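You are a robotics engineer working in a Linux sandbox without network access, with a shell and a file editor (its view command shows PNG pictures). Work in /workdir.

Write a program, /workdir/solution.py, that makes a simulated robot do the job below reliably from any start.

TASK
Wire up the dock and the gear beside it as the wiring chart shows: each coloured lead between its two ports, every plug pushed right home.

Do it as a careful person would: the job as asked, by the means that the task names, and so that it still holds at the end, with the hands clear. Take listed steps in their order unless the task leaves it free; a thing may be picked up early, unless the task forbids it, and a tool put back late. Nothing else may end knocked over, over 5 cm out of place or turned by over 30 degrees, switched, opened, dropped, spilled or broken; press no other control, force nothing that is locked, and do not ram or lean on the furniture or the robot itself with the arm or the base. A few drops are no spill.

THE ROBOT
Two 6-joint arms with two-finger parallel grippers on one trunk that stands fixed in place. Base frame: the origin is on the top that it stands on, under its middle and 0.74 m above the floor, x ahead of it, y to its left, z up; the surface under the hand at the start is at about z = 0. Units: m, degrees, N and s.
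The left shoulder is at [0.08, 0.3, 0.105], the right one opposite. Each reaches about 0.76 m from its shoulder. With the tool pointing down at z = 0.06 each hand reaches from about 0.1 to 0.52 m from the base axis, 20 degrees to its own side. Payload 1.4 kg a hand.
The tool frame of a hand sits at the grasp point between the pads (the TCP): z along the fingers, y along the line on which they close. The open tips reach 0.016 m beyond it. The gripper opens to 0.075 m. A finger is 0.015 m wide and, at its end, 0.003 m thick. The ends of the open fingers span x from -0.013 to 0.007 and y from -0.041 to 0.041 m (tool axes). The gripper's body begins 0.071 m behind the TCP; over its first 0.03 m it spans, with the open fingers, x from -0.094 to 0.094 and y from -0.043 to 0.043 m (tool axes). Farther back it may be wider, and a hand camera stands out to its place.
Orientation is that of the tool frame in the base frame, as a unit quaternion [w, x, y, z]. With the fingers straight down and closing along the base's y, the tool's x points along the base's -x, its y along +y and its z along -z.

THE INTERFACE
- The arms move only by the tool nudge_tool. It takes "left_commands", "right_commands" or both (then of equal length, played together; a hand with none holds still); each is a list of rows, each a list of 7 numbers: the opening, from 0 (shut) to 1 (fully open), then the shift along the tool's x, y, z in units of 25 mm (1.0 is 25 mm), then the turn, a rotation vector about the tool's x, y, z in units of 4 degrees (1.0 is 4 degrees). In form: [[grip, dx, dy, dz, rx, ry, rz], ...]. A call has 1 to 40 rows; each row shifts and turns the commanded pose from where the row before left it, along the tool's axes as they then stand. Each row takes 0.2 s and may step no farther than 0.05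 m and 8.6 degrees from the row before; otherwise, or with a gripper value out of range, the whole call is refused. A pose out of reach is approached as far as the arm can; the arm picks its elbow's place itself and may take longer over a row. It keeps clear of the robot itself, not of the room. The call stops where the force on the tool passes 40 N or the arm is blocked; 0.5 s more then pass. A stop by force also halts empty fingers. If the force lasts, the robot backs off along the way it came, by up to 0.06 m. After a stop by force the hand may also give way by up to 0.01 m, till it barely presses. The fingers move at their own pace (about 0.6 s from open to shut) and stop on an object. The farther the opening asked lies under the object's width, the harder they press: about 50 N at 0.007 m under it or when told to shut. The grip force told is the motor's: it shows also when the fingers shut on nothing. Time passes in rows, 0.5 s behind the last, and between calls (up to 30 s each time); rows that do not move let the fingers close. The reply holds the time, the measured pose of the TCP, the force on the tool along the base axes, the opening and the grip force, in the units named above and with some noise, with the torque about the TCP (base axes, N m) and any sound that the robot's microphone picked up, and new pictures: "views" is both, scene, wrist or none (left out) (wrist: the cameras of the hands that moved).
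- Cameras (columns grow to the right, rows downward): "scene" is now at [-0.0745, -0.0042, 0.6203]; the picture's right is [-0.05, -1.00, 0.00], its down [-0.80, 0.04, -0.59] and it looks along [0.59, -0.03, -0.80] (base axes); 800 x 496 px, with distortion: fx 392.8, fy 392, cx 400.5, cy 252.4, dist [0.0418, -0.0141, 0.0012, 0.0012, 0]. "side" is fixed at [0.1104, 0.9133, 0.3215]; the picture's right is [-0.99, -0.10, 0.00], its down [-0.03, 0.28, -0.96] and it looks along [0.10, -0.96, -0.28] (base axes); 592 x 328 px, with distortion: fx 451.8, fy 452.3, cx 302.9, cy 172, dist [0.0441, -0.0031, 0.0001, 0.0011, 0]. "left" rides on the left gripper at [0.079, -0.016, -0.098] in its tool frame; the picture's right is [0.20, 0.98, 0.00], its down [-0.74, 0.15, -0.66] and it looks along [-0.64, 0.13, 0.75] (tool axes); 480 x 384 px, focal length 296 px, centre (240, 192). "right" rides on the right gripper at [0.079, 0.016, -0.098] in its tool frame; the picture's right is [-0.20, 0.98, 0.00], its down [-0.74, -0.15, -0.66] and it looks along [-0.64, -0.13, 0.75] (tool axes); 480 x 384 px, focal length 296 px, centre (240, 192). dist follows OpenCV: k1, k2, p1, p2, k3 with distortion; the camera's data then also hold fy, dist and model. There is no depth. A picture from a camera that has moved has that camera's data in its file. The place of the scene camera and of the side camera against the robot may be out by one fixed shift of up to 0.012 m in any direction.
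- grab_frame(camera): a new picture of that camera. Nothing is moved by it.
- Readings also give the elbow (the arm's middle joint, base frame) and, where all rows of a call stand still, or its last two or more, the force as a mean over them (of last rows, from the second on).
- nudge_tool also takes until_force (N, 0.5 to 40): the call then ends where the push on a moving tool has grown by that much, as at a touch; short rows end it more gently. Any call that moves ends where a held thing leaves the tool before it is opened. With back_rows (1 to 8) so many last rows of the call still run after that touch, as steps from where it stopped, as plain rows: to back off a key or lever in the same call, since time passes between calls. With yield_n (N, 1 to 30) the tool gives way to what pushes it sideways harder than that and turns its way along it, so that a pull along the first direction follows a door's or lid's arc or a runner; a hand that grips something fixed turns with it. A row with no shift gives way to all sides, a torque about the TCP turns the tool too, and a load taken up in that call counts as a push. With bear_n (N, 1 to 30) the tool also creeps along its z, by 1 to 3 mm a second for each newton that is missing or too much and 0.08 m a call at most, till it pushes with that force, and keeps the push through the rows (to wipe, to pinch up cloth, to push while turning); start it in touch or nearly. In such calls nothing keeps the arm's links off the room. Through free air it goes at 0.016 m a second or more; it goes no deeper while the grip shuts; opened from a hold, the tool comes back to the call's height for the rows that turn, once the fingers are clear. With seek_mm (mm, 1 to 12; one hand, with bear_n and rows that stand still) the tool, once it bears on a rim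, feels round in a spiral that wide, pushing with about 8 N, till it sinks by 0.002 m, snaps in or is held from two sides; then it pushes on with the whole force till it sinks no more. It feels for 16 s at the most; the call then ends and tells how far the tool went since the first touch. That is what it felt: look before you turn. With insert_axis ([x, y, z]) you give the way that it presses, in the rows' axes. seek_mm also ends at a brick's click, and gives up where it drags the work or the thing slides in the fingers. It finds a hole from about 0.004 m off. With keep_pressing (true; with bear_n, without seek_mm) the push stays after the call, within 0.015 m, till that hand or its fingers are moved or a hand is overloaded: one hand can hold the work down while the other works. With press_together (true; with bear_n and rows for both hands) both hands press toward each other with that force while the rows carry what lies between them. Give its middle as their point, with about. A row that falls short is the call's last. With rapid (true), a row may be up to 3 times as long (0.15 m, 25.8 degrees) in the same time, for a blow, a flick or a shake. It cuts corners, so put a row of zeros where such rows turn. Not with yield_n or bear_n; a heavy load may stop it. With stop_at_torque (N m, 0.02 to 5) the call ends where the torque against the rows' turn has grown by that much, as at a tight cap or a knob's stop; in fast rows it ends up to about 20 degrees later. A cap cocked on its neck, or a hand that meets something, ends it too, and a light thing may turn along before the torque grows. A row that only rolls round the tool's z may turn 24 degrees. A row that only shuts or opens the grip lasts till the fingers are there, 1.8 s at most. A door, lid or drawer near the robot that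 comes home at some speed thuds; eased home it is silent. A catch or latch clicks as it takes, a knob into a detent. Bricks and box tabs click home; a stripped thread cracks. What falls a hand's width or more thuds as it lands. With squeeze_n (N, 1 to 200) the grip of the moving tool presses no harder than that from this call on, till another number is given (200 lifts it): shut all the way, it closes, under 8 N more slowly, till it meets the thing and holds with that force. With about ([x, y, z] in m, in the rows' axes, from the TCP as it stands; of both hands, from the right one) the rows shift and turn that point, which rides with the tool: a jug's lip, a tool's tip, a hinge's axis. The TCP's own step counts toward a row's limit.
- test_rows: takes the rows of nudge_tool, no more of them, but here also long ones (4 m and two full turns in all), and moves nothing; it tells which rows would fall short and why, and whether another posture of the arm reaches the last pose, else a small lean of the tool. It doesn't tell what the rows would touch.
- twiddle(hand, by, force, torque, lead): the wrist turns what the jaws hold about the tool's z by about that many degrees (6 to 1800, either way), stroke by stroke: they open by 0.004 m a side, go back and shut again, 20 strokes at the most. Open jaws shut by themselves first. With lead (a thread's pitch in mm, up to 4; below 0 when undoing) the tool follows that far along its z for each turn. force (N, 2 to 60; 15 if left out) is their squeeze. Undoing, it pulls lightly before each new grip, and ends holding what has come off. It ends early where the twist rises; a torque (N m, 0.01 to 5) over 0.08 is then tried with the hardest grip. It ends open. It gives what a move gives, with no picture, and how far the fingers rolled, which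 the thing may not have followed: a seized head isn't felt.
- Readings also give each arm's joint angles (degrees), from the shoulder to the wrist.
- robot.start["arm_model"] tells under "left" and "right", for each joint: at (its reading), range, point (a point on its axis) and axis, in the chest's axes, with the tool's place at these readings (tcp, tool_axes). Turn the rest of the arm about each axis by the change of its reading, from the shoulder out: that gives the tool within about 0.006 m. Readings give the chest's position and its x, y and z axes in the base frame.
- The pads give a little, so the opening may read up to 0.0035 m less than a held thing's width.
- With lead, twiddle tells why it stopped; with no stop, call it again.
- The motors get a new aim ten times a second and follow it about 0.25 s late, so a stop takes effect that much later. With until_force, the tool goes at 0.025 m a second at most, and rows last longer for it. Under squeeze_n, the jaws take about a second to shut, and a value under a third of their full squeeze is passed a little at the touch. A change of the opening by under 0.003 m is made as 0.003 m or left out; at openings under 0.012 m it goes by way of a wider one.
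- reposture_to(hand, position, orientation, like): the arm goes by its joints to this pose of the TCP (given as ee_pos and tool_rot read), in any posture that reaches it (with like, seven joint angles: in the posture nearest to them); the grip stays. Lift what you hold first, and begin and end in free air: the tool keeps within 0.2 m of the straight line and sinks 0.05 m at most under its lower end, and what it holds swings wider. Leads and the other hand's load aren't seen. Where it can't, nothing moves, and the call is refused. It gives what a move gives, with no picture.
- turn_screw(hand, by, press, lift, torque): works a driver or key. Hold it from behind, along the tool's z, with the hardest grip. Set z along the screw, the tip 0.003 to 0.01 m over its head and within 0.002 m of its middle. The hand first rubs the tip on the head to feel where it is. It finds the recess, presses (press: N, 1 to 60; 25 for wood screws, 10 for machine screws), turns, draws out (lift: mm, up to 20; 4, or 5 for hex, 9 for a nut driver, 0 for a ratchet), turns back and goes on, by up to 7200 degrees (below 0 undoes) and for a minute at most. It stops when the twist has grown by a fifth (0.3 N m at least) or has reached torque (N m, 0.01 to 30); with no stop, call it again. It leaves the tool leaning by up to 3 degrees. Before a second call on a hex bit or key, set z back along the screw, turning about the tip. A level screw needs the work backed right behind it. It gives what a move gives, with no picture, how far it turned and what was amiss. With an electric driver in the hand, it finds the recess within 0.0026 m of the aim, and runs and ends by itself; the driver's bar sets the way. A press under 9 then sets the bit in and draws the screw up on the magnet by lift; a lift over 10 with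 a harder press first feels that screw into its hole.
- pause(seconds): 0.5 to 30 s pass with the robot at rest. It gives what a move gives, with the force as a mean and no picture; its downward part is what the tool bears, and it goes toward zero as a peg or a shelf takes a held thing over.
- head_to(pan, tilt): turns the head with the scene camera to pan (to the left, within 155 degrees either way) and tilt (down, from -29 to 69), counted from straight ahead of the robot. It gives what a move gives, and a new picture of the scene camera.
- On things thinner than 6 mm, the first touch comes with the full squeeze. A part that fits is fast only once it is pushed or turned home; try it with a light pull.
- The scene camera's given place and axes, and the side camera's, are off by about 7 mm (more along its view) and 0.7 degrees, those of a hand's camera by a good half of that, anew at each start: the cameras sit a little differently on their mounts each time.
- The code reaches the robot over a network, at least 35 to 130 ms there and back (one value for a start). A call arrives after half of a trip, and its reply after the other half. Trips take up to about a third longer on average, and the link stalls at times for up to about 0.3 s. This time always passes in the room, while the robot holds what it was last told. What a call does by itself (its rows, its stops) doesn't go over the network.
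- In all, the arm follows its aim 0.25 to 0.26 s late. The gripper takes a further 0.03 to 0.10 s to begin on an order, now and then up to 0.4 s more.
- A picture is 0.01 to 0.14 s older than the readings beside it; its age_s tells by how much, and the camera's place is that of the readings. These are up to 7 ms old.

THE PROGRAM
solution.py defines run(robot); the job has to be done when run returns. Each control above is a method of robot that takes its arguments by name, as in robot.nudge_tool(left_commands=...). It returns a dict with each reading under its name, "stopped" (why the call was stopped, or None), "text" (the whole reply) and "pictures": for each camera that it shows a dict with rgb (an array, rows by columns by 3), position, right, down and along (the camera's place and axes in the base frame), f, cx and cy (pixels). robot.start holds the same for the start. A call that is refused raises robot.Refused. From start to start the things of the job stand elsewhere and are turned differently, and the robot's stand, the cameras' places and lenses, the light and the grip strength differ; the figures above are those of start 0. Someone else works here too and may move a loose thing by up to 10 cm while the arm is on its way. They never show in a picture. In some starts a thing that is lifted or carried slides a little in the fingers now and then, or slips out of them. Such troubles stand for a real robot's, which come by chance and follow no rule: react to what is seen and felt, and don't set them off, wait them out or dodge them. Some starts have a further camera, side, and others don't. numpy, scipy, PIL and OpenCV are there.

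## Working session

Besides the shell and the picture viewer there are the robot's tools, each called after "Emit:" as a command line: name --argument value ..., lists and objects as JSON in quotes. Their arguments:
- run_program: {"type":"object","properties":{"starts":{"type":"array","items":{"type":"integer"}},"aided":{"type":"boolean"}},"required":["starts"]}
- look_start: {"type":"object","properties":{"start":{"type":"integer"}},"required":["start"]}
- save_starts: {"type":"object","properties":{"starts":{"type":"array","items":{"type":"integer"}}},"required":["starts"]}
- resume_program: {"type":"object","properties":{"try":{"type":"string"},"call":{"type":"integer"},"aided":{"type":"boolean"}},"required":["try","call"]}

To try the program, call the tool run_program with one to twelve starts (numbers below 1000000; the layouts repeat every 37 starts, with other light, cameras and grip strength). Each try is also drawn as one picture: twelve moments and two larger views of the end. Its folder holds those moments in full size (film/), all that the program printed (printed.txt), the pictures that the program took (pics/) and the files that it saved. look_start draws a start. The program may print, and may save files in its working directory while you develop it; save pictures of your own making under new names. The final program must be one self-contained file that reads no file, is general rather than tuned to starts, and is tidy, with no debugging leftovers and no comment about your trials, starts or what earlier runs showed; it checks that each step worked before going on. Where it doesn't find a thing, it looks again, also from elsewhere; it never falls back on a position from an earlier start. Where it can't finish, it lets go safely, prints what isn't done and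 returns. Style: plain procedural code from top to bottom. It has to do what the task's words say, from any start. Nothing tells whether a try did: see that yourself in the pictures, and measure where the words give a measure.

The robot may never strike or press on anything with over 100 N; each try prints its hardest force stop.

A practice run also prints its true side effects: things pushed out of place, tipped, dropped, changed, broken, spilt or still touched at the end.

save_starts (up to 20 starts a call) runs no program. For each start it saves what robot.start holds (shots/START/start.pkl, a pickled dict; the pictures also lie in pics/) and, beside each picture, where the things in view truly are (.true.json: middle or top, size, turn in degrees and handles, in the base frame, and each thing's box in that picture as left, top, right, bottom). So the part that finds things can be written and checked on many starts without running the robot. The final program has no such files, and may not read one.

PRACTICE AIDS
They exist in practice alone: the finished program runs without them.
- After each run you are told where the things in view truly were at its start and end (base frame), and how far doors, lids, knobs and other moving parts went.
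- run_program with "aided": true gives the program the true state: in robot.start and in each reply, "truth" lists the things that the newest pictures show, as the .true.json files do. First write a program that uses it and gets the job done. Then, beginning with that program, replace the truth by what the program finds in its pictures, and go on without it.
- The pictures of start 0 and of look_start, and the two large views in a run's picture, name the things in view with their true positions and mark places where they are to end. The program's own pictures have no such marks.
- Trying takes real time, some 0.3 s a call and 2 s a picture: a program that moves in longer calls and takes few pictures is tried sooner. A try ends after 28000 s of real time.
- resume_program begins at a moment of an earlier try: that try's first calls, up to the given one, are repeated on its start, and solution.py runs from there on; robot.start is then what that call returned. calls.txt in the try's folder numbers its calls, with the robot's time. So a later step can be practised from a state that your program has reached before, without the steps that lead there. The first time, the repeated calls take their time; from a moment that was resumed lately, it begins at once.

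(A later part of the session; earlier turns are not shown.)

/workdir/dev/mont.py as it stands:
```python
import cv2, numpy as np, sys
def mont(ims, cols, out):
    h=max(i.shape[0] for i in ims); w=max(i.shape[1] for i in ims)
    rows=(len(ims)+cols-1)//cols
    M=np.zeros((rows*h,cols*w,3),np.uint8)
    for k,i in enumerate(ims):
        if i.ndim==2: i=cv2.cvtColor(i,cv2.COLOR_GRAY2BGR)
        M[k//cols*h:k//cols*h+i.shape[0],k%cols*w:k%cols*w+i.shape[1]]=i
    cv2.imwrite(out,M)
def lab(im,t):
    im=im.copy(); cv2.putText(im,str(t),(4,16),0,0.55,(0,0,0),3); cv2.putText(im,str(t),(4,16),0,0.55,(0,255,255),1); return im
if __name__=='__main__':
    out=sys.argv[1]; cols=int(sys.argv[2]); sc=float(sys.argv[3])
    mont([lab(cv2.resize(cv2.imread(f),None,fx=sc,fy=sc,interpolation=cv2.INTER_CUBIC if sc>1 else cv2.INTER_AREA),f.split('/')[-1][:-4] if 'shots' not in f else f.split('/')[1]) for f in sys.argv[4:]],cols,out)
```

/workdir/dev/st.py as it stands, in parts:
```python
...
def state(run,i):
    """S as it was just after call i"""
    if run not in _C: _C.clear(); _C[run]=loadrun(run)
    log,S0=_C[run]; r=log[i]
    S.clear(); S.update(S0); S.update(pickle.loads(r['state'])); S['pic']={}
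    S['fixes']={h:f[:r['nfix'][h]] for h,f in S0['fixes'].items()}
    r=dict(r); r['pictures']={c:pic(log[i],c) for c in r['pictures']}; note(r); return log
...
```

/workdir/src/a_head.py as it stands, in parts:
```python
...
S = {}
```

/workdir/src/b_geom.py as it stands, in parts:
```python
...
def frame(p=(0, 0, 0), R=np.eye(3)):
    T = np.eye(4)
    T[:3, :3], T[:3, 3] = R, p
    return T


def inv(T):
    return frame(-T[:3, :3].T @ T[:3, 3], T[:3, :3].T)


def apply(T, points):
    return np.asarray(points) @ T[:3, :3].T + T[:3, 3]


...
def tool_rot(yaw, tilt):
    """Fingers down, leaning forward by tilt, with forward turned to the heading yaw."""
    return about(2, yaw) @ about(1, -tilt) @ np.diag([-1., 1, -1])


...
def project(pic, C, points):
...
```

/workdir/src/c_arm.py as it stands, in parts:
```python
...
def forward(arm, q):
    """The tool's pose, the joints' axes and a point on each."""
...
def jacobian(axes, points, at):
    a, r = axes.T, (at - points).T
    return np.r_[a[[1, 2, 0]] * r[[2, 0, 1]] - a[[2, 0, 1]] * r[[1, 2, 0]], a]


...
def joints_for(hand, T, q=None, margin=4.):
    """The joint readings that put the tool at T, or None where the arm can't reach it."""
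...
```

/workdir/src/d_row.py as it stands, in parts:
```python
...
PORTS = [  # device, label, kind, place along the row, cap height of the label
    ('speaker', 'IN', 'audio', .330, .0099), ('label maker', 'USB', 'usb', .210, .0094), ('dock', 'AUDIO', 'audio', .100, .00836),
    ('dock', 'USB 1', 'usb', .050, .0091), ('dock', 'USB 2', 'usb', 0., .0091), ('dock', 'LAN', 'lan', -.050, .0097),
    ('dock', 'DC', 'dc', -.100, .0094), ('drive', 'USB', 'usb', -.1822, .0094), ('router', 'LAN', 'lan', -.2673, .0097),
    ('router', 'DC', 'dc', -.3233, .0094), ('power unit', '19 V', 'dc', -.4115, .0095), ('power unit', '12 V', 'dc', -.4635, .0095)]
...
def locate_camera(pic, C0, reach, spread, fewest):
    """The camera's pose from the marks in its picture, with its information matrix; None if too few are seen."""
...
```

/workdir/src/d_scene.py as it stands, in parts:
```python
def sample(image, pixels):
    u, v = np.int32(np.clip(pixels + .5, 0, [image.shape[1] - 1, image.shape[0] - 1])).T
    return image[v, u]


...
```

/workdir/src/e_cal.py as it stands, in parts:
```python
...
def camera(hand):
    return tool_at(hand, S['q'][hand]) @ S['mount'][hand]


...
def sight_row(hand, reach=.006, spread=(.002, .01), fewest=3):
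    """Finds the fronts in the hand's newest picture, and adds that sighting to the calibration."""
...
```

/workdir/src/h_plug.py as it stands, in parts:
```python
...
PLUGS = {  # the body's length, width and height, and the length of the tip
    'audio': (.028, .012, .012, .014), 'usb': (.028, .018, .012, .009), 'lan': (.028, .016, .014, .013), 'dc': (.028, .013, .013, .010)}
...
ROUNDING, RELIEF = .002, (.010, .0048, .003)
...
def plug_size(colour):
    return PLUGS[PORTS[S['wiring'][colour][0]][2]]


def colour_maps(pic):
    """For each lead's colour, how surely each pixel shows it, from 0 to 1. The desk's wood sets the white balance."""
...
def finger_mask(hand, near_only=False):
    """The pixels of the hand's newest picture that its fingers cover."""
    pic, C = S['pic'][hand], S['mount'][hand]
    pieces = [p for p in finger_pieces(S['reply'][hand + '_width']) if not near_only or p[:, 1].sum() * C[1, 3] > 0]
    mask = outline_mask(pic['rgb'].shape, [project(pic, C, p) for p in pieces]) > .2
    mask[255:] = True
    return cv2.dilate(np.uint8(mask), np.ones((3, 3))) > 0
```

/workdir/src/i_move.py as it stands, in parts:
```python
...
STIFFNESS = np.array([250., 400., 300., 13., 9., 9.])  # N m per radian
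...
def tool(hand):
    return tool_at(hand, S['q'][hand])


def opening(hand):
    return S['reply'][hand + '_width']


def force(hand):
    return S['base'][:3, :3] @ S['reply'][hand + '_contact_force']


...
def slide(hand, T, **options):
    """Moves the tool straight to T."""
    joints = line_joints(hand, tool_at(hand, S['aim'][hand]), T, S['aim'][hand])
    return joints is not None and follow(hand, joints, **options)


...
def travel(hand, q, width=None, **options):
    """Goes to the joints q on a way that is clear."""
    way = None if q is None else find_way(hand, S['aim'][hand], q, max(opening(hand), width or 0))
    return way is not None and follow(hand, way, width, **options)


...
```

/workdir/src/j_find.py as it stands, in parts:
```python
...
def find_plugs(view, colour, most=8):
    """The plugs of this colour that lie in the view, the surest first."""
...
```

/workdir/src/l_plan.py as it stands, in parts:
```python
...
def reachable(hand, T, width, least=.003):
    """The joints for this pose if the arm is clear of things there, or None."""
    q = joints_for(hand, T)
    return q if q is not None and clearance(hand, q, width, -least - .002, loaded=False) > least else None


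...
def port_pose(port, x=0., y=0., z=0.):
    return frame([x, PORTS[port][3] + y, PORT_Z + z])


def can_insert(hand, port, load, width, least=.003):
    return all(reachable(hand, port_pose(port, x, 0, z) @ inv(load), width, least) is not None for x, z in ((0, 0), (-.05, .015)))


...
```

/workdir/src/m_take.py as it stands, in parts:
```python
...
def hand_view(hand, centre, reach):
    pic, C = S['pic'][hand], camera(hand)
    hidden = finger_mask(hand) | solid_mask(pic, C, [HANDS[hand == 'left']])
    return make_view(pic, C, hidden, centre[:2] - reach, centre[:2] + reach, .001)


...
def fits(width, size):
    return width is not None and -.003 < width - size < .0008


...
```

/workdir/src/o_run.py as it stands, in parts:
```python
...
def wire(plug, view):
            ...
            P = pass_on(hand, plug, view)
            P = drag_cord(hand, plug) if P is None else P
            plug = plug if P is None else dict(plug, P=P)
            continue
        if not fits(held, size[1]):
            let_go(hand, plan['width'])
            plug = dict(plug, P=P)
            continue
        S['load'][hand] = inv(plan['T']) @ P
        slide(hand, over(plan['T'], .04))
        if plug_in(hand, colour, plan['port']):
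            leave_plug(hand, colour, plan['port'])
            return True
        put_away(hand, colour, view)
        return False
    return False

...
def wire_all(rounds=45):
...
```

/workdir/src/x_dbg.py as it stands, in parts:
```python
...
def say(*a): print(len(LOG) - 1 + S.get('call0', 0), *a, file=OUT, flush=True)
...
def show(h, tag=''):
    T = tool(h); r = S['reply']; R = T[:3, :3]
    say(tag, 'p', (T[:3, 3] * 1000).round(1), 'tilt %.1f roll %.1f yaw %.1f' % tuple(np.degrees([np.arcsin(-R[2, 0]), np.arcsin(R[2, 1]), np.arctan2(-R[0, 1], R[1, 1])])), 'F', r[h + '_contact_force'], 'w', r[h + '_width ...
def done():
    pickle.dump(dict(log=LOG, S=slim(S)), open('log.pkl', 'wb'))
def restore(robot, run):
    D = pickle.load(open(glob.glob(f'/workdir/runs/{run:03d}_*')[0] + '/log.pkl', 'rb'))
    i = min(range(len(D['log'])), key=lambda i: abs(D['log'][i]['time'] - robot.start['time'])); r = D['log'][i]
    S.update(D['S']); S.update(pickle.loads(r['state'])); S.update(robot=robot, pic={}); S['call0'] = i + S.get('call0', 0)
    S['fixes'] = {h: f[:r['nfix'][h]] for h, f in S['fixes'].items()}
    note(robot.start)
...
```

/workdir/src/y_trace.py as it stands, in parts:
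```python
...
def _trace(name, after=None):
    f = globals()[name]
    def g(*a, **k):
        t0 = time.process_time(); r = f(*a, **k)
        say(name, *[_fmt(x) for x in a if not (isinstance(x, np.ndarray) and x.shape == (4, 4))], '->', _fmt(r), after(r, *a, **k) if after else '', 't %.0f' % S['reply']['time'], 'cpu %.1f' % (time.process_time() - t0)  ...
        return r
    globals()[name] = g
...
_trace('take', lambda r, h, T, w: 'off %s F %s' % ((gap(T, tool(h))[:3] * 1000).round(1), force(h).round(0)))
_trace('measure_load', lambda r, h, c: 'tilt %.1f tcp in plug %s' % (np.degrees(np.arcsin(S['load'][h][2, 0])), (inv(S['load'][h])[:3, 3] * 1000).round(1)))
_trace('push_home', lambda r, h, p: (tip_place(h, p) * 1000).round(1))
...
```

View /workdir/start0/pics/000_scene.png

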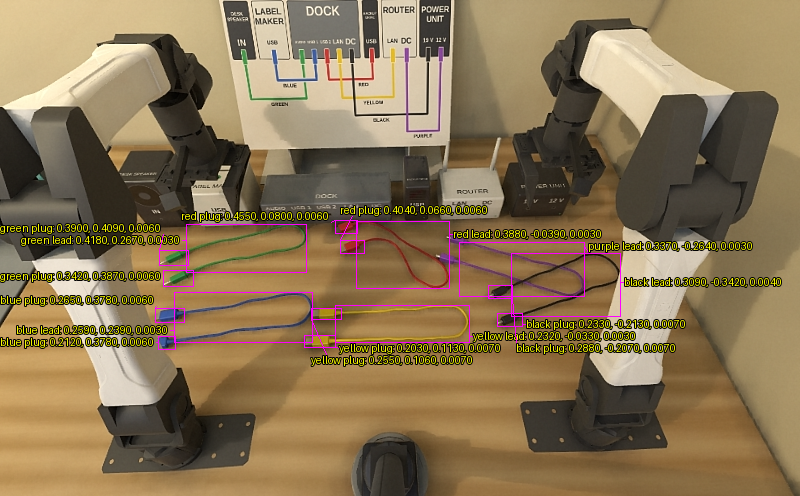

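```bash
cd /workdir; ls runs; sed -n 1,150p runs/021_start23/dbg.txt | cut -c1-170; cat dev/rl.py dev/st.py
```

```text
002_start1
004_start0
005_start0
006_start0
007_start0
008_start0
009_start0
010_start0
011_start0
012_start0
013_start0
014_start0
015_start0
016_start0
017_start0
018_start0
019_start0
019_start35
020_start23
021_start23
58 get_ready -> None  t 94 cpu 3.1
59 choose_plug dict list0 -> red [-72.8 -74.8   6. ] yaw 92.4 pitch 0.0 roll 0.0 sure 0.98  t 96 
60 look_closely right red [-72.8 -74.8   6. ] yaw 92.4 pitch 0.0 roll 0.0 sure 0.98 -> red [-68.5 -73.3   6. ] yaw 92.2 pitch 0.0 roll 0.0 sure 1.15 clutter 0 [([-124, -8
64 take right 0.0290 -> 0.0168 off [ 0.1 -0.7  0.5] F [-2. -2.  3.] t 107 
66 measure_load right red -> True tilt 46.3 tcp in plug [-27.9   0.1  10.9] t 112 
68   aim [-7.   0.   3.5] 0.0 -> [-9.3 -0.7  1.2] [-5. -3. -0.] 
68   sight True [-0.9  0.6 -0.2]
69   aim [-1. -0.  2.] 3 -> [-0.7  0.8  4.6] [-9. -3.  2.] 
70   aim [-0.7 -0.6  0.5] 7 -> [0.5 0.8 3.8] [-14.  -2.   2.] 
71   aim [ 0.5 -1.1 -0.4] 7 -> [ 2.  -0.8  1.3] [-6.  2.  1.] 
72   aim [ 2.  -0.6  0.4] 7 -> [ 2.5 -0.7  1.5] [-10.  -0.  -3.] 
73   aim [ 2.5 -0.1  1.2] 7 -> [ 2.6 -0.5  1.5] [-11.  -1.  -4.] 
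74   sight True [-1.4  0.3 -1.6]
75   aim [ 1.2  1.4 -1.9] 7 -> [ 1.   0.1 -0.8] [-6.  0.  3.] 
76   aim [ 1.2 -1.6 -2.2] 7 -> [ 2.5 -0.5 -0.4] [-5.  5.  2.] 
76 find_hole right 7 0.0025 -> 0.0012  t 122 
77   aim [ 2.5 -0.5 -0.4] 7 -> [ 2.8 -0.1 -0.1] [-12.  -1.  -4.] 
78   aim [ 2.8 -0.5 -0.4] 10 -> [ 3.2 -0.2  0. ] [-12.  -0.  -1.] 
79   aim [ 3.2 -0.5 -0.4] 13 -> [ 4.2 -0.5  0.8] [-13.   2.  -2.] 
80   aim [ 4.2 -0.5 -0.4] 16 -> [ 5.2 -0.1  1.1] [-19.  -0.  -3.] 
81    >> heard: snap
81   aim [ 5.2 -0.5 -0.4] 19 -> [ 9.8 -0.4  2.1] [-15.  -0.  -7.] 
82   aim [ 9.8 -0.5 -0.4] 22 -> [11.  -1.   2.1] [-33.  -1.  -1.] 
83   aim [ 9.  -0.5 -0.4] 4 -> [ 7.6 -0.1 -1. ] [-11.  -1.  -0.] 
84   aim [ 7.6 -0.5 -0.4] 0 -> [ 6.3  0.2 -1.5] [2. 2. 4.] 
84   sight True [ 1.6 -0.2  1.3]
84 push_home right 7 -> True [ 7.9 -0.1 -0.2] t 129 
84 plug_in right red 7 -> True  t 129 
86 wire red [-72.8 -74.8   6. ] yaw 92.4 pitch 0.0 roll 0.0 sure 0.98 dict -> True  t 132 
88 choose_plug dict list0 -> red [-124.8  -68.     6. ] yaw 91.6 pitch 0.0 roll 0.0 sure 0.98  t 136 
89 look_closely right red [-124.8  -68.     6. ] yaw 91.6 pitch 0.0 roll 0.0 sure 0.98 -> red [-120.   -67.6    6. ] yaw 91.7 pitch 0.0 roll 0.0 sure 1.15 clutter 0 [([-1
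93 take right 0.0290 -> 0.0169 off [0.  0.3 0.1] F [-2. -1.  4.] t 147 
95 measure_load right red -> True tilt 46.3 tcp in plug [-25.8   0.2  10.9] t 152 
97   aim [-7.   0.   3.5] 0.0 -> [-8.8 -1.5  2.6] [-6. -6. -0.] 
97   sight True [-1.5  0.6 -0.7]
98   aim [-1.   0.6  2. ] 3 -> [-0.2 -1.   4. ] [-9. -6.  1.] 
99   aim [-0.2  1.4  0.9] 7 -> [ 1.  -1.4  3.6] [-13.  -8.   0.] 
100   aim [1.  2.4 0.1] 7 -> [ 1.1 -1.4  2.9] [-15.  -8.   2.] 
101   sight True [-2.4  1.1 -0.4]
102   aim [-1.2  3.9 -0.2] 7 -> [-1.3 -0.3  2.3] [-8.  2.  6.] 
103   aim [-1.2  0.9 -0.7] 7 -> [ 1.4 -1.   0.2] [-4.  7.  3.] 
103 find_hole right 4 0.0025 -> -0.0012  t 161 
104   aim [ 1.4 -1.   0.2] 7 -> [ 2.1 -1.4  0.5] [-11.   2.   1.] 
105   aim [ 2.1 -1.   0.2] 10 -> [ 4.  -1.8  1. ] [-11.   1.  -1.] 
106   aim [ 4.  -1.   0.2] 13 -> [ 6.3 -1.8  1.1] [-21.  -6.  -2.] 
107    >> heard: snap
107   aim [ 6.3 -1.   0.2] 16 -> [10.6 -2.3  1.6] [-24.  -5.  -2.] 
108   aim [10.6 -1.   0.2] 19 -> [12.5 -3.3  1.7] [-29.  -3.  -2.] 
109   aim [10.5 -1.   0.2] 4 -> [ 7.9 -1.  -0.2] [-14.  -5.   1.] 
110   aim [ 7.9 -1.   0.2] 0 -> [ 6.4 -0.6 -0.8] [-6. -1.  3.] 
110   sight True [1.2 0.4 0.4]
110 push_home right 4 -> True [ 7.6 -0.3 -0.4] t 167 
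110 plug_in right red 4 -> True  t 167 
112 wire red [-124.8  -68.     6. ] yaw 91.6 pitch 0.0 roll 0.0 sure 0.98 dict -> True  t 170 
114 choose_plug dict list0 -> green [-79.8 318.7   6. ] yaw 77.6 pitch 0.0 roll 0.0 sure 0.92  t 175 
115 look_closely left green [-79.8 318.7   6. ] yaw 77.6 pitch 0.0 roll 0.0 sure 0.92 -> green [-78.8 319.3   6. ] yaw 79.4 pitch 0.0 roll 0.0 sure 1.10 clutter 0 [([-126
119 take left 0.0230 -> 0.0108 off [-0.5 -0.2 -0.1] F [-3.  1.  2.] t 185 
121 measure_load left green -> True tilt 48.9 tcp in plug [-34.    0.9  10.3] t 189 
123   aim [-7.   0.   3.5] 0.0 -> [-11.4  -1.2   0.3] [-5. -2. -0.] 
123   sight True [ 0.1  0.7 -0.2]
124   aim [-1.   0.3  2. ] 3 -> [0.1 0.9 6.4] [-5.  0.  1.] 
125   aim [ 0.1 -0.3 -0.7] 7 -> [ 1.  -0.6  4.6] [-12.   1.   6.] 
126   aim [ 1.   0.1 -2.2] 7 -> [ 1.3 -0.2  1.9] [-13.  -1.   6.] 
127   sight True [-0.7  0.9 -1. ]
128   aim [ 0.7  1.6 -4.5] 7 -> [ 0.7  0.4 -0.6] [-12.   0.   6.] 
129   aim [ 0.7 -1.4 -4.6] 7 -> [ 0.7  0.1 -1. ] [-11.   3.   7.] 
130   aim [ 0.7  2.  -4.7] 7 -> [ 0.8  1.1 -2.3] [-10.  -1.   7.] 
131   aim [ 0.8 -2.1 -4.4] 7 -> [ 1.5 -0.  -2.9] [-8.  4.  4.] 
132   aim [ 1.5  1.8 -4.1] 7 -> [ 1.3  0.8 -2.6] [-13.  -3.  -0.] 
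133   aim [ 1.3 -2.8 -4. ] 7 -> [ 1.6  0.1 -3. ] [-10.   4.   2.] 
134   aim [ 1.6  1.9 -4. ] 7 -> [ 1.6  1.  -3.6] [-17.  -3.   1.] 
135   aim [ 1.6 -3.6 -3.8] 7 -> [ 1.7  0.2 -3.7] [-5.  5.  2.] 
136   aim [ 1.7  1.8 -3.8] 7 -> [ 1.6  0.9 -3. ] [-9. -3. -1.] 
137   aim [ 1.6 -4.4 -3.8] 7 -> [ 2.2 -0.1 -3.4] [-6.  5.  3.] 
137 find_hole left 0 0.0025 -> 0.0007  t 204 
138   aim [ 2.2 -0.1 -3.4] 7 -> [ 1.7  0.7 -3.1] [-9. -1. -1.] 
139   aim [ 1.7 -0.1 -3.4] 10 -> [ 2.6  0.  -2.1] [-15.  -2.  -3.] 
140   aim [ 2.6 -0.1 -3.4] 13 -> [ 3.1 -0.3 -1.8] [-21.  -2.  -1.] 
141   aim [ 3.1 -0.1 -3.4] 16 -> [ 3.6 -0.7 -1.2] [-17.   1.   0.] 
142   aim [ 3.6 -0.1 -3.4] 19 -> [ 4.4 -0.8 -0.9] [-24.  -0.   0.] 
143   aim [ 4.4 -0.1 -3.4] 22 -> [ 5.7 -1.3 -1.1] [-29.  -2.  -1.] 
144   aim [ 5.7 -0.1 -3.4] 22 -> [ 6.1 -0.7 -2. ] [-33.  -3.  -2.] 
145   aim [ 6.1 -0.1 -3.4] 24 -> [ 6.5 -0.8 -1.7] [-30.  -1.  -1.] 
146   aim [ 6.5 -0.1 -3.4] 24 -> [ 6.8 -1.2 -2.3] [-33.  -1.  -1.] 
147   aim [ 4.8 -0.1 -3.4] 4 -> [ 2.5  0.6 -5.9] [-1.  1. -0.] 
148   aim [ 2.5 -0.1 -3.4] 0 -> [ 0.2 -0.5 -6.6] [ 2.  2. -1.] 
148   sight True [ 0.7 -0.8  0.7]
148 push_home left 0 -> False [ 0.8 -1.3 -6. ] t 214 
149   aim [-25.   -1.3  -6. ] 0.0 -> [-26.2   0.   -6.7] [ 5.  1. -1.] 
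150 measure_load left green -> True tilt 43.5 tcp in plug [-33.4   1.2   6.2] t 217 
152   aim [-7.   0.   4.5] 0.0 -> [-10.4  -1.4   1.9] [-4. -0. -1.] 
152   sight True [-0.1  0.7 -0.6]
153   aim [-1.   0.5  3. ] 3 -> [2.2 0.5 7.4] [-5. -0.  0.] 
154   aim [2.2 0.1 0.3] 7 -> [ 3.5 -0.8  2.9] [-15.  -0.   1.] 
155   aim [3.5 0.7 0.7] 7 -> [ 3.6 -0.6  2.5] [-17.  -1.   3.] 
156   sight True [-1.3  0.6 -0.8]
157   aim [ 2.3  2.2 -1.6] 7 -> [ 1.9 -0.2  0.7] [-11.  -1.   9.] 
158   aim [ 2.3 -0.8 -1.8] 7 -> [ 2.  -0.5  0.4] [-11.   3.   6.] 
159   aim [ 2.3  3.4 -2.1] 7 -> [1.9 0.4 0.5] [-14.  -3.   4.] 
160   aim [ 2.3 -1.3 -2.6] 7 -> [ 2.2 -0.6 -0.8] [-13.   3.   6.] 
161   aim [ 2.3  4.  -2.7] 7 -> [ 2.4  0.1 -0.4] [-12.  -3.   3.] 
162   aim [ 2.4 -1.8 -3.1] 7 -> [ 2.2 -0.9  0.1] [-8.  5.  5.] 
163   aim [ 2.3  4.9 -3.8] 7 -> [ 1.9  0.3 -0.7] [-14.  -1.   7.] 
164   aim [ 2.3 -2.1 -4.5] 7 -> [ 2.4 -0.9 -2.5] [-8.  4.  6.] 
165   aim [ 2.4  5.6 -4.5] 7 -> [ 2.6  0.7 -2.4] [-15.  -5.   2.] 
166   aim [ 2.6 -2.3 -4.8] 7 -> [ 2.8 -0.8 -3. ] [-7.  3.  4.] 
167   aim [ 2.8  6.  -5. ] 7 -> [ 3.1  0.6 -3.4] [-17.  -3.   4.] 
168   aim [ 3.1 -2.7 -5.1] 7 -> [ 3.3 -0.6 -4.4] [-7.  4.  6.] 
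169   aim [ 3.3  6.5 -5.1] 7 -> [ 3.2  1.1 -4.4] [-15.  -4.   2.] 
170   aim [ 3.2 -3.1 -5.1] 7 -> [ 3.3 -0.9 -4.2] [-6.  4.  3.] 
171   aim [ 3.3  6.6 -5.1] 7 -> [ 2.9  1.2 -4.3] [-14.  -5.   0.] 
172   aim [ 2.9 -3.4 -5. ] 7 -> [ 3.3 -1.  -4.1] [-2.  5.  0.] 
173   aim [ 3.3  6.7 -4.9] 7 -> [ 3.3  0.7 -4. ] [-13.  -4.  -0.] 
174   aim [ 3.3 -3.6 -4.9] 7 -> [ 3.2 -1.1 -4.4] [-6.  5.  4.] 
175   aim [ 3.2  7.  -4.7] 7 -> [ 3.4  1.1 -3.7] [-13.  -3.  -0.] 
176   aim [ 3.4 -3.7 -4.9] 7 -> [ 3.6 -0.9 -3.8] [-5.  5.  3.] 
176 find_hole left 0 0.0035 -> 0.0023  t 239 
177   aim [ 3.6 -0.9 -3.8] 7 -> [ 3.4 -0.2 -3.9] [-6. -1.  0.] 
178   aim [ 3.4 -0.9 -3.8] 10 -> [ 4.  -0.5 -3.1] [-11.  -2.  -2.] 
179   aim [ 4.  -0.9 -3.8] 13 -> [ 4.7 -1.  -2.7] [-21.  -1.   1.] 
180   aim [ 4.7 -0.9 -3.8] 16 -> [ 6.  -1.3 -2.3] [-25.  -3.  -2.] 
181   aim [ 6.  -0.9 -3.8] 19 -> [ 6.4 -1.8 -1.9] [-24.  -0.   0.] 
182   aim [ 6.4 -0.9 -3.8] 22 -> [ 7.  -2.7 -1.6] [-24.   3.   1.] 
183   aim [ 7.  -0.9 -3.8] 22 -> [ 7.7 -2.5 -2.5] [-29.   0.  -0.] 
184   aim [ 7.7 -0.9 -3.8] 24 -> [ 8.8 -2.2 -2.5] [-33.  -1.  -3.] 
185   aim [ 8.8 -0.9 -3.8] 24 -> [ 9.2 -2.2 -3. ] [-34.  -2.  -5.] 
186   aim [ 7.2 -0.9 -3.8] 4 -> [ 4.8 -0.3 -6.8] [ 1.  2. -0.] 
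187   aim [ 4.8 -0.9 -3.8] 0 -> [ 3.1  0.1 -6.1] [ 5.  2. -1.] 
187   sight True [ 1.5 -0.7  0.4]
187 push_home left 0 -> False [ 4.7 -0.6 -5.8] t 248 
188   aim [-25.   -0.6  -5.8] 0.0 -> [-25.1   0.6  -7.4] [5. 1. 0.] 
189 measure_load left green -> True tilt 44.1 tcp in plug [-33.4   0.9   2. ] t 251 
189 plug_in left green 0 -> False  t 251 
193 put_away left green dict -> None  t 256 
193 wire green [-79.8 318.7   6. ] yaw 77.6 pitch 0.0 roll 0.0 sure 0.92 dict -> False  t 256 
196 choose_plug dict list1 -> blue [-173.8  395.2    6. ] yaw 89.8 pitch 0.0 roll 0.0 sure 0.81  t 262 
198 look_closely left blue [-173.8  395.2    6. ] yaw 89.8 pitch 0.0 roll 0.0 sure 0.81 -> blue [-174.8  397.7    6. ] yaw 91.6 pitch 0.0 roll 0.0 sure 1.05 clutter 0 [([
202 take left 0.0290 -> 0.0195 off [ 0.6 -0.6 -0.5] F [-2.  1.  2.] t 279 
205 look_closely left blue [-174.8  397.7    6. ] yaw 91.6 pitch 0.0 roll 0.0 sure 1.05 -> blue [-174.2  397.6    6. ] yaw 90.5 pitch 0.0 roll 0.0 sure 1.03 clutter 2 [([
209 take left 0.0290 -> 0.0169 off [0.8 0.4 0.3] F [-1. -0.  3.] t 294 
211 measure_load left blue -> True tilt 53.5 tcp in plug [-29.3  -0.7  11. ] t 298 
213   aim [-7.   0.   3.5] 0.0 -> [-11.3  -0.8  -0.1] [-6.  1.  1.] 
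213   sight True [-0.5 -1.3 -0.9]
214   aim [-1.   1.5  2. ] 3 -> [-1.2  1.   2.5] [-9.  0. -1.] 
215   aim [-1.2  0.8  2. ] 7 -> [-0.4  0.4  3.7] [-8.  1. -2.] 
216   aim [-0.4  0.6  1.2] 7 -> [-0.4 -0.2  3.3] [-11.   1.  -0.] 
217   sight True [-1.1  0.4 -1.1]
218   aim [-1.5  2.1  0.4] 7 -> [-1.8  1.4  1.6] [-5. -2.  3.] 
219   aim [-1.5 -0.9  0.1] 7 -> [-1.8 -1.   1.6] [-6.  1.  3.] 
220   aim [-1.5  1.6 -0.4] 7 -> [-1.8  1.3  1.4] [-8. -2.  3.] 
import glob,pickle,cv2,numpy as np,sys,os
sys.path.insert(0,'/workdir/dev')
from mont import *
def rundir(n):
    n=str(n)
    return f"/workdir/runs/{int(n.split('_')[0]):03d}_start{n.split('_')[1]}" if '_' in n else sorted(glob.glob(f'/workdir/runs/{int(n):03d}_*'))[0]
def loadrun(n):
    d=rundir(n); D=pickle.load(open(d+'/log.pkl','rb')); log=D['log']
    for cam in ('left','right','scene','side'):
        fs=sorted(glob.glob(f'{d}/pics/*_{cam}.png'),key=lambda f:int(os.path.basename(f).split('_')[0])); rs=[r for r in log if cam in r['pictures']]
        for r,f in zip(rs[::-1],fs[::-1]): r['pictures'][cam]['file']=f
    log=[dict(pictures={})]*D['S'].get('call0',0)+log
    return log,D['S']
def pic(r,cam=None):
    cam=cam or [c for c in r['pictures']][0]
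    p=dict(r['pictures'][cam]); p['rgb']=cv2.imread(p['file'])[...,::-1].copy(); return p
def up(p): return np.ascontiguousarray(p['rgb'][...,::-1] if 'dist' in p else p['rgb'][::-1,::-1,::-1])
def lib():
    return ''.join(open(f).read() for f in sorted(glob.glob('/workdir/src/[a-w]_*.py')))
if __name__=='__main__':
    # run cols scale [crop=x0,y0,x1,y1] idx...
    log,_=loadrun(sys.argv[1]); cols=int(sys.argv[2]); sc=float(sys.argv[3]); a=sys.argv[4:]; crop=None
    if a[0].startswith('crop='): crop=list(map(int,a[0][5:].split(','))); a=a[1:]
    idx=[]
    for t in a: idx+=list(range(int(t.split('-')[0]),int(t.split('-')[-1])+1))
    ims=[]
    for i in idx:
        if i>=len(log): continue
        for c in log[i]['pictures']:
            im=up(pic(log[i],c))
            if crop and c in('left','right'): im=im[crop[1]:crop[3],crop[0]:crop[2]]
            k=sc*.6 if c=='scene' and len(idx)>4 and any(cc!='scene' for j in idx if j<len(log) for cc in log[j]['pictures']) else sc
            ims.append(lab(cv2.resize(im,None,fx=k,fy=k,interpolation=cv2.INTER_CUBIC if k>1 else cv2.INTER_AREA),f'{i} {c[0]}'))
    mont(ims,cols,'/workdir/v/a.png'); print(len(ims))
import sys; sys.path.insert(0,'/workdir/dev')
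from rl import *
exec(lib())
import time
np.set_printoptions(precision=4, suppress=True, linewidth=170)
_C={}
def state(run,i):
    """S as it was just after call i"""
    if run not in _C: _C.clear(); _C[run]=loadrun(run)
    log,S0=_C[run]; r=log[i]
    S.clear(); S.update(S0); S.update(pickle.loads(r['state'])); S['pic']={}
    S['fixes']={h:f[:r['nfix'][h]] for h,f in S0['fixes'].items()}
    r=dict(r); r['pictures']={c:pic(log[i],c) for c in r['pictures']}; note(r); return log
def scene_view():
    p=S['pic']['scene']; C=S['base']@camera_read(p)
    return make_view(p, C, solid_mask(p, C, HANDS), (S['base'][0, 3] + .04, WALL_Y), (.1, .65), .002)
def desc(P):
    R = P[:3, :3]; return '%s yaw %.1f pitch %.1f roll %.1f' % ((P[:3, 3] * 1000).round(1), heading(R[:, 0]), np.degrees(np.arcsin(R[2, 0])), np.degrees(np.arcsin(R[2, 1])))
def draw_plug(im,p,C,P,size,col=(0,255,255),k=1):
    c=project(p,C,apply(P,CORNERS*np.array(size[:3])/2-[size[0]/2,0,0])); f=lambda q:tuple(np.int32(((q if 'dist' in p else np.array([479,383])-q)+.5)*k*16))
    for i in range(8):
        for j in (1,2,4):
            if i&j==0: cv2.line(im,f(c[i]),f(c[i|j]),col,1,cv2.LINE_AA,4)
    t=project(p,C,apply(P,[[0,0,0],[size[3],0,0]])); cv2.line(im,f(t[0]),f(t[1]),col,1,cv2.LINE_AA,4)
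```

```bash
cd /workdir; rm -f v/a.png; python3 dev/rl.py 21 3 2 crop=130,70,370,300 66 68 74 121 123 127 211 213 217
```

```text
9
```

View /workdir/v/a.png

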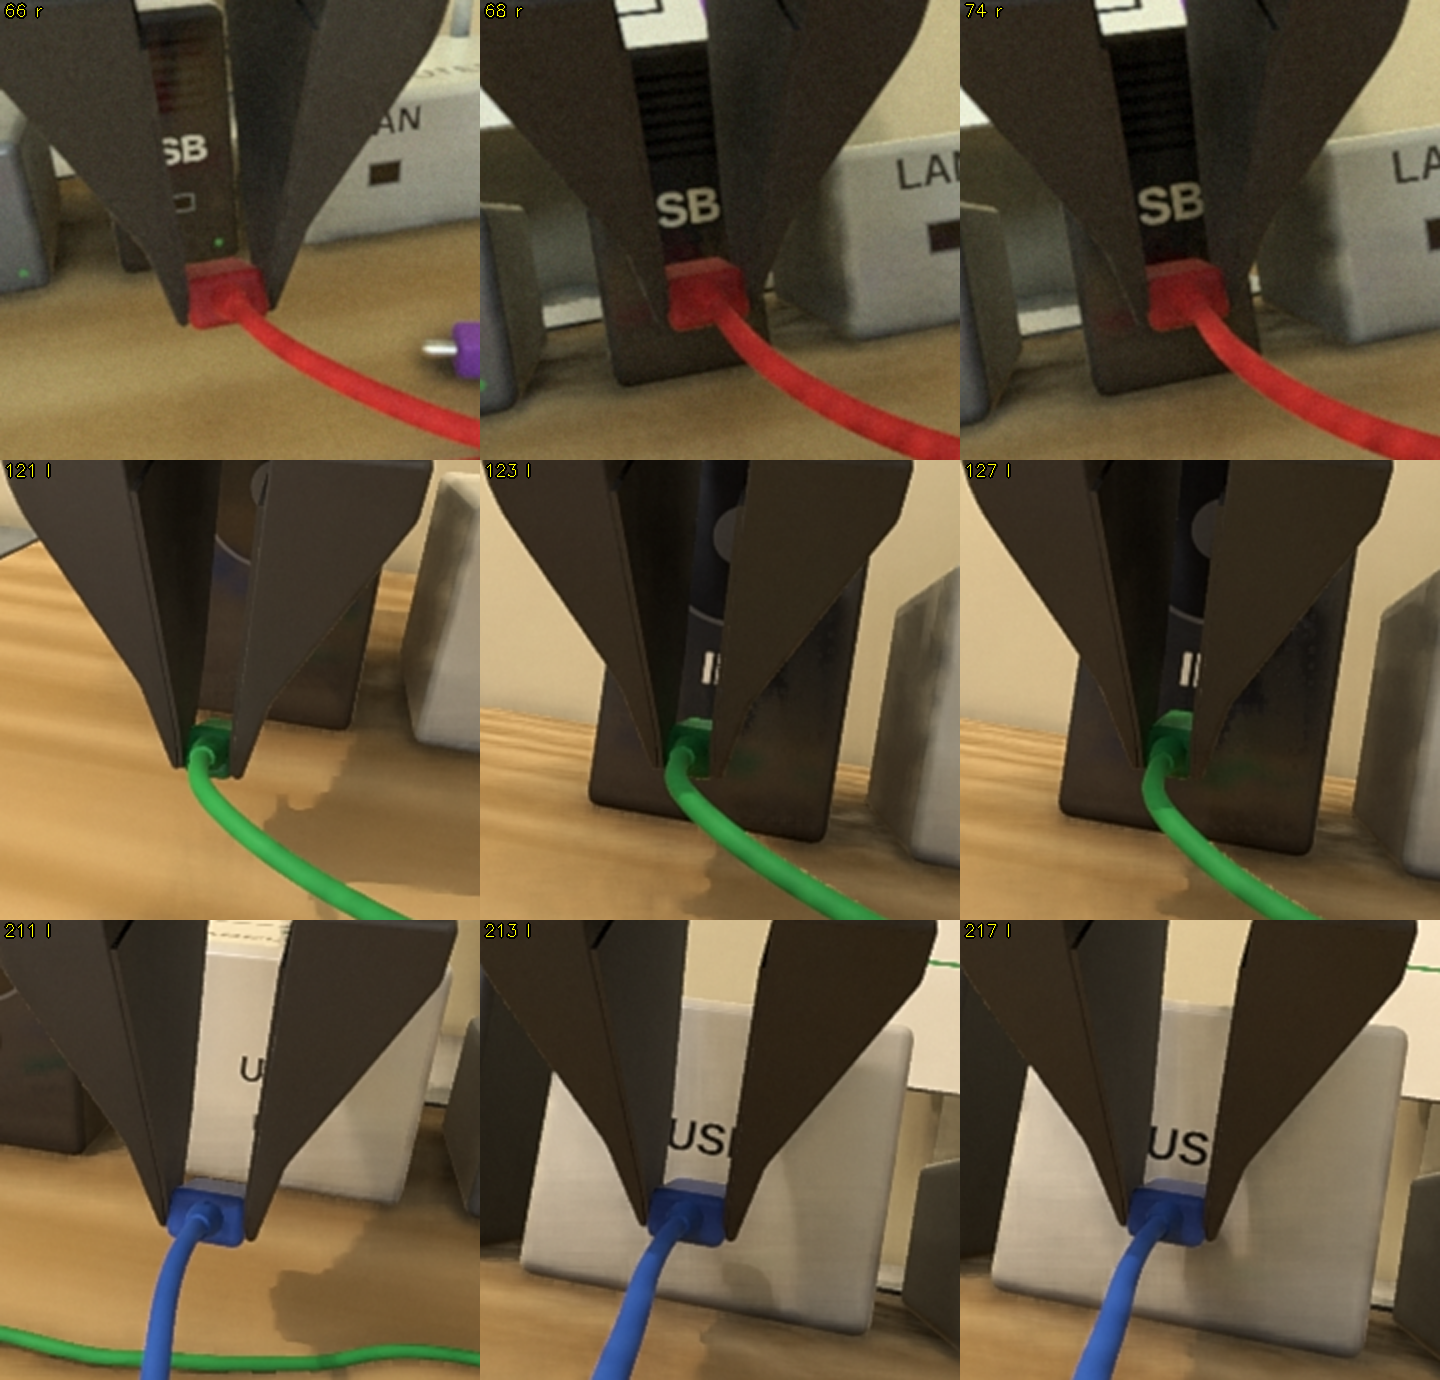

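```bash
cd /workdir; cp src/n_insert.py old/n_insert_wipe.py; cat > src/n_insert.py <<'EOF'


# ---------------------------------------------------------------- plugging in
# S['load'] holds a held plug's pose in the tool's frame.
# S['skew'] takes the hand's pose as its joints read to its pose as its camera last saw it against the fronts.

PLAY = np.array([.004, .008, .008, .026, .024, .02])  # a joint follows its order evenly once it has run this far one way
PECKS = ((0, .3), (0, -.7), (0, 1.3), (0, -1.7), (0, 2.3), (1.1, .3), (-1.1, .3), (0, -2.7), (0, 3.3), (1.1, -.9), (-1.1, -.9), (1.1, 1.5), (-1.1, 1.5))


def gripped(T, P):
    """Where the tool that shut at T holds a plug that lay at P: midway between the fingers and square to them."""
    L = inv(T) @ P
    ahead, across = L[:3, 0] * [1, 0, 1] / np.hypot(L[0, 0], L[2, 0]), [0, np.sign(L[1, 1]), 0]
    return frame(L[:3, 3] * [1, 0, 1], np.c_[ahead, across, np.cross(ahead, across)])


def correct_by_sight(hand):
    """Renews the skew from the hand's newest picture; true if the fronts were found in it."""
    fix = locate_camera(S['pic'][hand], S['skew'] @ camera(hand), .006, (.002, .008), 2)
    if fix:
        S['skew'] = fix['C'] @ inv(camera(hand))
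    return fix is not None


def rear_rise(hand, colour):
    """How much higher than thought the held plug's rear edge shows in the hand's newest picture; None if it doesn't show."""
    pic, size = S['pic'][hand], plug_size(colour)
    ys, zs = np.linspace(-1, 1, 15) * (size[1] / 2 - .0016), np.arange(.007, -.007, -.0001)
    points = [(ROUNDING - size[0], y, z - size[2] / 2) for y in ys for z in zs]
    pixels = project(pic, S['mount'][hand], apply(S['load'][hand], points))
    shown = cv2.remap(colour_maps(pic)[colour], np.float32(pixels)[None], None, cv2.INTER_LINEAR).reshape(len(ys), -1)
    hidden = sample(finger_mask(hand, True), pixels).reshape(len(ys), -1)
    edges = []
    for line, behind in zip(shown, hidden):
        drops = [n for n in np.flatnonzero((line[:-1] > .5) & (line[1:] <= .5)) if 15 <= n < len(zs) - 15]
        edges += [zs[n] for n in drops if line[n - 15:n].mean() > .7 and line[n:n + 15].mean() < .3 and not behind[n - 5:n + 5].any()][:1]
    edges = np.array(edges)
    support = (abs(edges[:, None] - edges) < .0003).sum(1)
    return None if support.max(initial=0) < 2 else float(np.median(edges[abs(edges - edges[support.argmax()]) < .0003]))


def tip_place(hand, port):
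    """Where the end of the held plug is, counted from the middle of the port's mouth."""
    return apply(inv(port_pose(port)) @ S['skew'] @ tool(hand) @ S['load'][hand], [PLUGS[PORTS[port][2]][3], 0, 0])


def tip_joints(hand, port, x, y, z):
    """The joint readings that put the end of the held plug at this place."""
    P = inv(S['skew']) @ port_pose(port, x - PLUGS[PORTS[port][2]][3], y, z)
    q = joints_for(hand, P @ inv(S['load'][hand]), S['q'][hand], -3)
    return S['q'][hand] if q is None else q


def press(hand, port, push, q=None, **options):
    """Orders the soft joints so far beyond q that the plug's end pushes into the port with this force; gives its depth."""
    q = S['q'][hand] if q is None else q
    T, axes, points = forward(S['arm'][hand], q)
    lever = jacobian(axes, points, apply(T @ S['load'][hand], [PLUGS[PORTS[port][2]][3], 0, 0]))[0]
    follow(hand, [q + lever * push / STIFFNESS], **options)
    return tip_place(hand, port)[0]


def peck(hand, port, level, y, z, look=False):
    """Sets the plug's end straight against this place of the front, and presses lightly; gives how deep it went."""
    near = tip_joints(hand, port, level - .004, y, z)
    far = tip_joints(hand, port, level - .009, y, z)
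    follow(hand, [far + np.sign(far - near) * PLAY, near], hold=1, look=look)
    if look:
        correct_by_sight(hand)
    lag = np.clip(S['aim'][hand] - S['q'][hand], -PLAY, PLAY)
    follow(hand, [tip_joints(hand, port, x, y, z) + lag for x in level + np.array([-.003, -.002, -.0005, .001, .002])], hold=1)
    return press(hand, port, 8, hold=1)


def find_hole(hand, port):
    """Feels for the front just above the socket, and then pecks round the socket's place till the plug's end sinks in."""
    outside = peck(hand, port, 0, 0, .0045, look=True)
    for n, (y, z) in enumerate(PECKS):
        draw_back(hand, port, outside - .005)
        if peck(hand, port, outside - .0012, y / 1000, z / 1000, look=not n) > outside + .0015:
            return True
    return False


def draw_back(hand, port, x):
    """Eases off the push, and draws the plug's end straight back to this depth."""
    at = tip_place(hand, port)
    follow(hand, [tip_joints(hand, port, depth, at[1], at[2]) for depth in (at[0] - .002, x)], step=.008)


def snapped():
    return any('snap' in sound or 'click' in sound for sound in S['heard'])


def push_home(hand, port):
    """Pushes the plug in harder and harder till it snaps, and then eases off; true if it snapped."""
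    across = tip_place(hand, port)[1:]
    for push in (10, 13, 16, 19, 22, 22, 24, 24):
        last = snapped()
        press(hand, port, push, tip_joints(hand, port, tip_place(hand, port)[0], *across))
        if last:
            break
    for push in (4, 0):
        press(hand, port, push, tip_joints(hand, port, tip_place(hand, port)[0] - .002 * (push > 0), *across), look=not push)
    correct_by_sight(hand)
    return snapped()


def plug_in(hand, colour, port):
    """Takes the plug that the hand holds to the port and pushes it home; true if it went in."""
    size = plug_size(colour)
    before = port_pose(port, -.07, 0, .022) @ inv(S['load'][hand])
    views = [frame(before[:3, 3] + [back, 0, 0], tool_rot(0, tilt)) for tilt in (22, 30, 38) for back in (0, -.02)]
    if not any(travel(hand, reachable(hand, T, size[1], .008), look=True) for T in views) or not fits(opening(hand), size[1]):
        return False
    sight_row(hand)
    S['load'][hand] = S['load'][hand] @ frame([0, 0, rear_rise(hand, colour) or 0])
    if not can_insert(hand, port, S['load'][hand], size[1], .001):
        return False
    S['skew'], S['heard'] = np.eye(4), []
    slide(hand, port_pose(port, -size[3] - .02, 0, .01) @ inv(S['load'][hand]))
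    if find_hole(hand, port) and push_home(hand, port):
        return True
    draw_back(hand, port, -.025)
    return False


def leave_plug(hand, colour, port):
    """Opens the fingers round a plug that is in, and draws them away."""
    S['load'].pop(hand, None)
    follow(hand, [], plug_size(colour)[1] + .008, hold=3)
    slide(hand, tool(hand) @ frame([0, 0, -.04]), step=.015)
    S['home'][port] = colour
EOF
sed -i "s/S\['load'\]\[hand\] = inv(plan\['T'\]) @ P/S['load'][hand] = gripped(tool(hand), P)/" src/o_run.py
python3 - <<'EOF'
s=open('/workdir/src/y_trace.py').read()
a=s.index("_trace('measure_load'"); b=s.index("_cbs = ")
s=s[:a]+'''_trace('rear_rise', lambda r, h, c: 'tilt %.1f tcp in plug %s' % (np.degrees(np.arcsin(S['load'][h][2, 0])), (inv(S['load'][h])[:3, 3] * 1000).round(1)))
_trace('push_home', lambda r, h, p: (tip_place(h, p) * 1000).round(1))
_follow = follow
TRACK = []
def follow(h, joints, *a, **k):
    r = _follow(h, joints, *a, **k)
    if TRACK: TRACK.append('%s%s' % ((tip_place(h, TRACK[0]) * 1000).round(1), '' if r else 'STOP'))
    return r
_peck = peck
def peck(h, port, level, y, z, **k):
    TRACK[:] = [port]; r = _peck(h, port, level, y, z, **k); say('  peck %.1f %.1f %.1f' % (level * 1e3, y * 1e3, z * 1e3), *TRACK[1:], force(h).round(0)); TRACK.clear(); return r
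_press = press
def press(h, port, push, *a, **k):
    r = _press(h, port, push, *a, **k)
    if not TRACK: say('  press', push, (tip_place(h, port) * 1000).round(1), force(h).round(0))
    return r
'''+s[b:]
open('/workdir/src/y_trace.py','w').write(s)
EOF
cat > dev/rr.py <<'EOF'
exec(open('/workdir/dev/st.py').read())
for ci,li,ti,ii,h,c in ((60,60,64,(66,68,74),'right','red'),(89,89,93,(95,97,101),'right','red'),(115,115,119,(121,123,127,150,189),'left','green'),(205,205,209,(211,213,217),'left','blue')):
    state('21',ti); T=tool(h)
    state('21',ti+1); L0=S['load'][h]
    # the logged load is inv(planT)@P ; recover P from the picture
    state('21',li); v=hand_view(h,tool(h)[:3,3],.15); ps=find_plugs(v,c); P=min(ps,key=lambda p:np.linalg.norm(p['P'][:3,3]-(T@L0)[:3,3]))['P']
    L=gripped(T,P)
    for i in ii:
        state('21',i); S['load'][h]=L; r=rear_rise(h,c); print(i,c,None if r is None else round(r*1000,2),(inv(L)[:3,3]*1000).round(1))
EOF
python3 dev/rr.py
```

```text
66 red 1.1 [-27.7   0.   11.7]
68 red 0.7 [-27.7   0.   11.7]
74 red 0.7 [-27.7   0.   11.7]
95 red 0.55 [-26.7   0.   11.4]
97 red 0.4 [-26.7   0.   11.4]
101 red 0.3 [-26.7   0.   11.4]
121 green 0.7 [-32.3   0.   10.9]
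123 green 0.75 [-32.3   0.   10.9]
127 green 0.85 [-32.3   0.   10.9]
150 green 1.05 [-32.3   0.   10.9]
189 green None [-32.3   0.   10.9]
211 blue 0.9 [-26.6   0.   11.5]
213 blue 1.0 [-26.6   0.   11.5]
217 blue 1.05 [-26.6   0.   11.5]
```

```bash
cd /workdir; cat > src/t3.py <<'EOF'
def run(robot):
    restore(robot, 21)
    try: wire_all(4)
    finally: done()
EOF
./mk t3.py
```

```text
(no output)
```

Emit:
resume_program --try "runs/021_start23" --call 114 --aided true

```text
start 23: the program ran to its end; ended at 444 s after 184 calls; force stops 0; side effects: none; picture: runs/022_start23/film.png
truly, at the start (base frame, m): green lead middle [0.336, 0.243, 0.003]; green plug middle [0.341, 0.392, 0.006], turned -12.0 degrees; green plug middle [0.39, 0.374, 0.006], turned -12.0 degrees; blue lead middle [0.272, 0.312, 0.003]; blue plug middle [0.245, 0.456, 0.006], turned 1.0 degrees; blue plug middle [0.297, 0.449, 0.006], turned 1.0 degrees; red lead middle [0.382, -0.161, 0.003]; red plug middle [0.351, -0.018, 0.006], turned 2.0 degrees; red plug middle [0.403, -0.024, 0.006], turned 2.0 degrees; yellow lead middle [0.208, -0.02, 0.003]; yellow plug middle [0.26, 0.119, 0.007], turned -31.0 degrees; yellow plug middle [0.301, 0.086, 0.007], turned -31.0 degrees; black lead middle [0.246, -0.404, 0.004]; black plug middle [0.247, -0.257, 0.007], turned -10.0 degrees; black plug middle [0.295, -0.274, 0.007], turned -11.0 degrees; purple lead middle [0.317, -0.33, 0.003]
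truly, at the end (base frame, m): green lead middle [0.369, 0.267, 0.007]; green plug middle [0.394, 0.164, 0.006], turned -162.0 degrees; green plug middle [0.458, 0.395, 0.03], turned -90.0 degrees; blue lead middle [0.271, 0.312, 0.003]; blue plug middle [0.245, 0.456, 0.006], turned 1.0 degrees; blue plug middle [0.297, 0.449, 0.006], turned 1.0 degrees; red lead middle [0.341, -0.077, 0.012]; red plug middle [0.455, 0.065, 0.03], turned -90.0 degrees; red plug middle [0.455, -0.117, 0.03], turned -90.0 degrees; yellow lead middle [0.272, -0.099, 0.011]; yellow plug middle [0.261, 0.118, 0.007], turned -18.0 degrees; yellow plug middle [0.458, -0.202, 0.03], turned -90.0 degrees; black lead middle [0.244, -0.402, 0.004]; black plug middle [0.247, -0.257, 0.007], turned -10.0 degrees; black plug middle [0.271, -0.269, 0.007], turned 0.0 degrees; purple lead middle [0.288, -0.301, 0.003]
```

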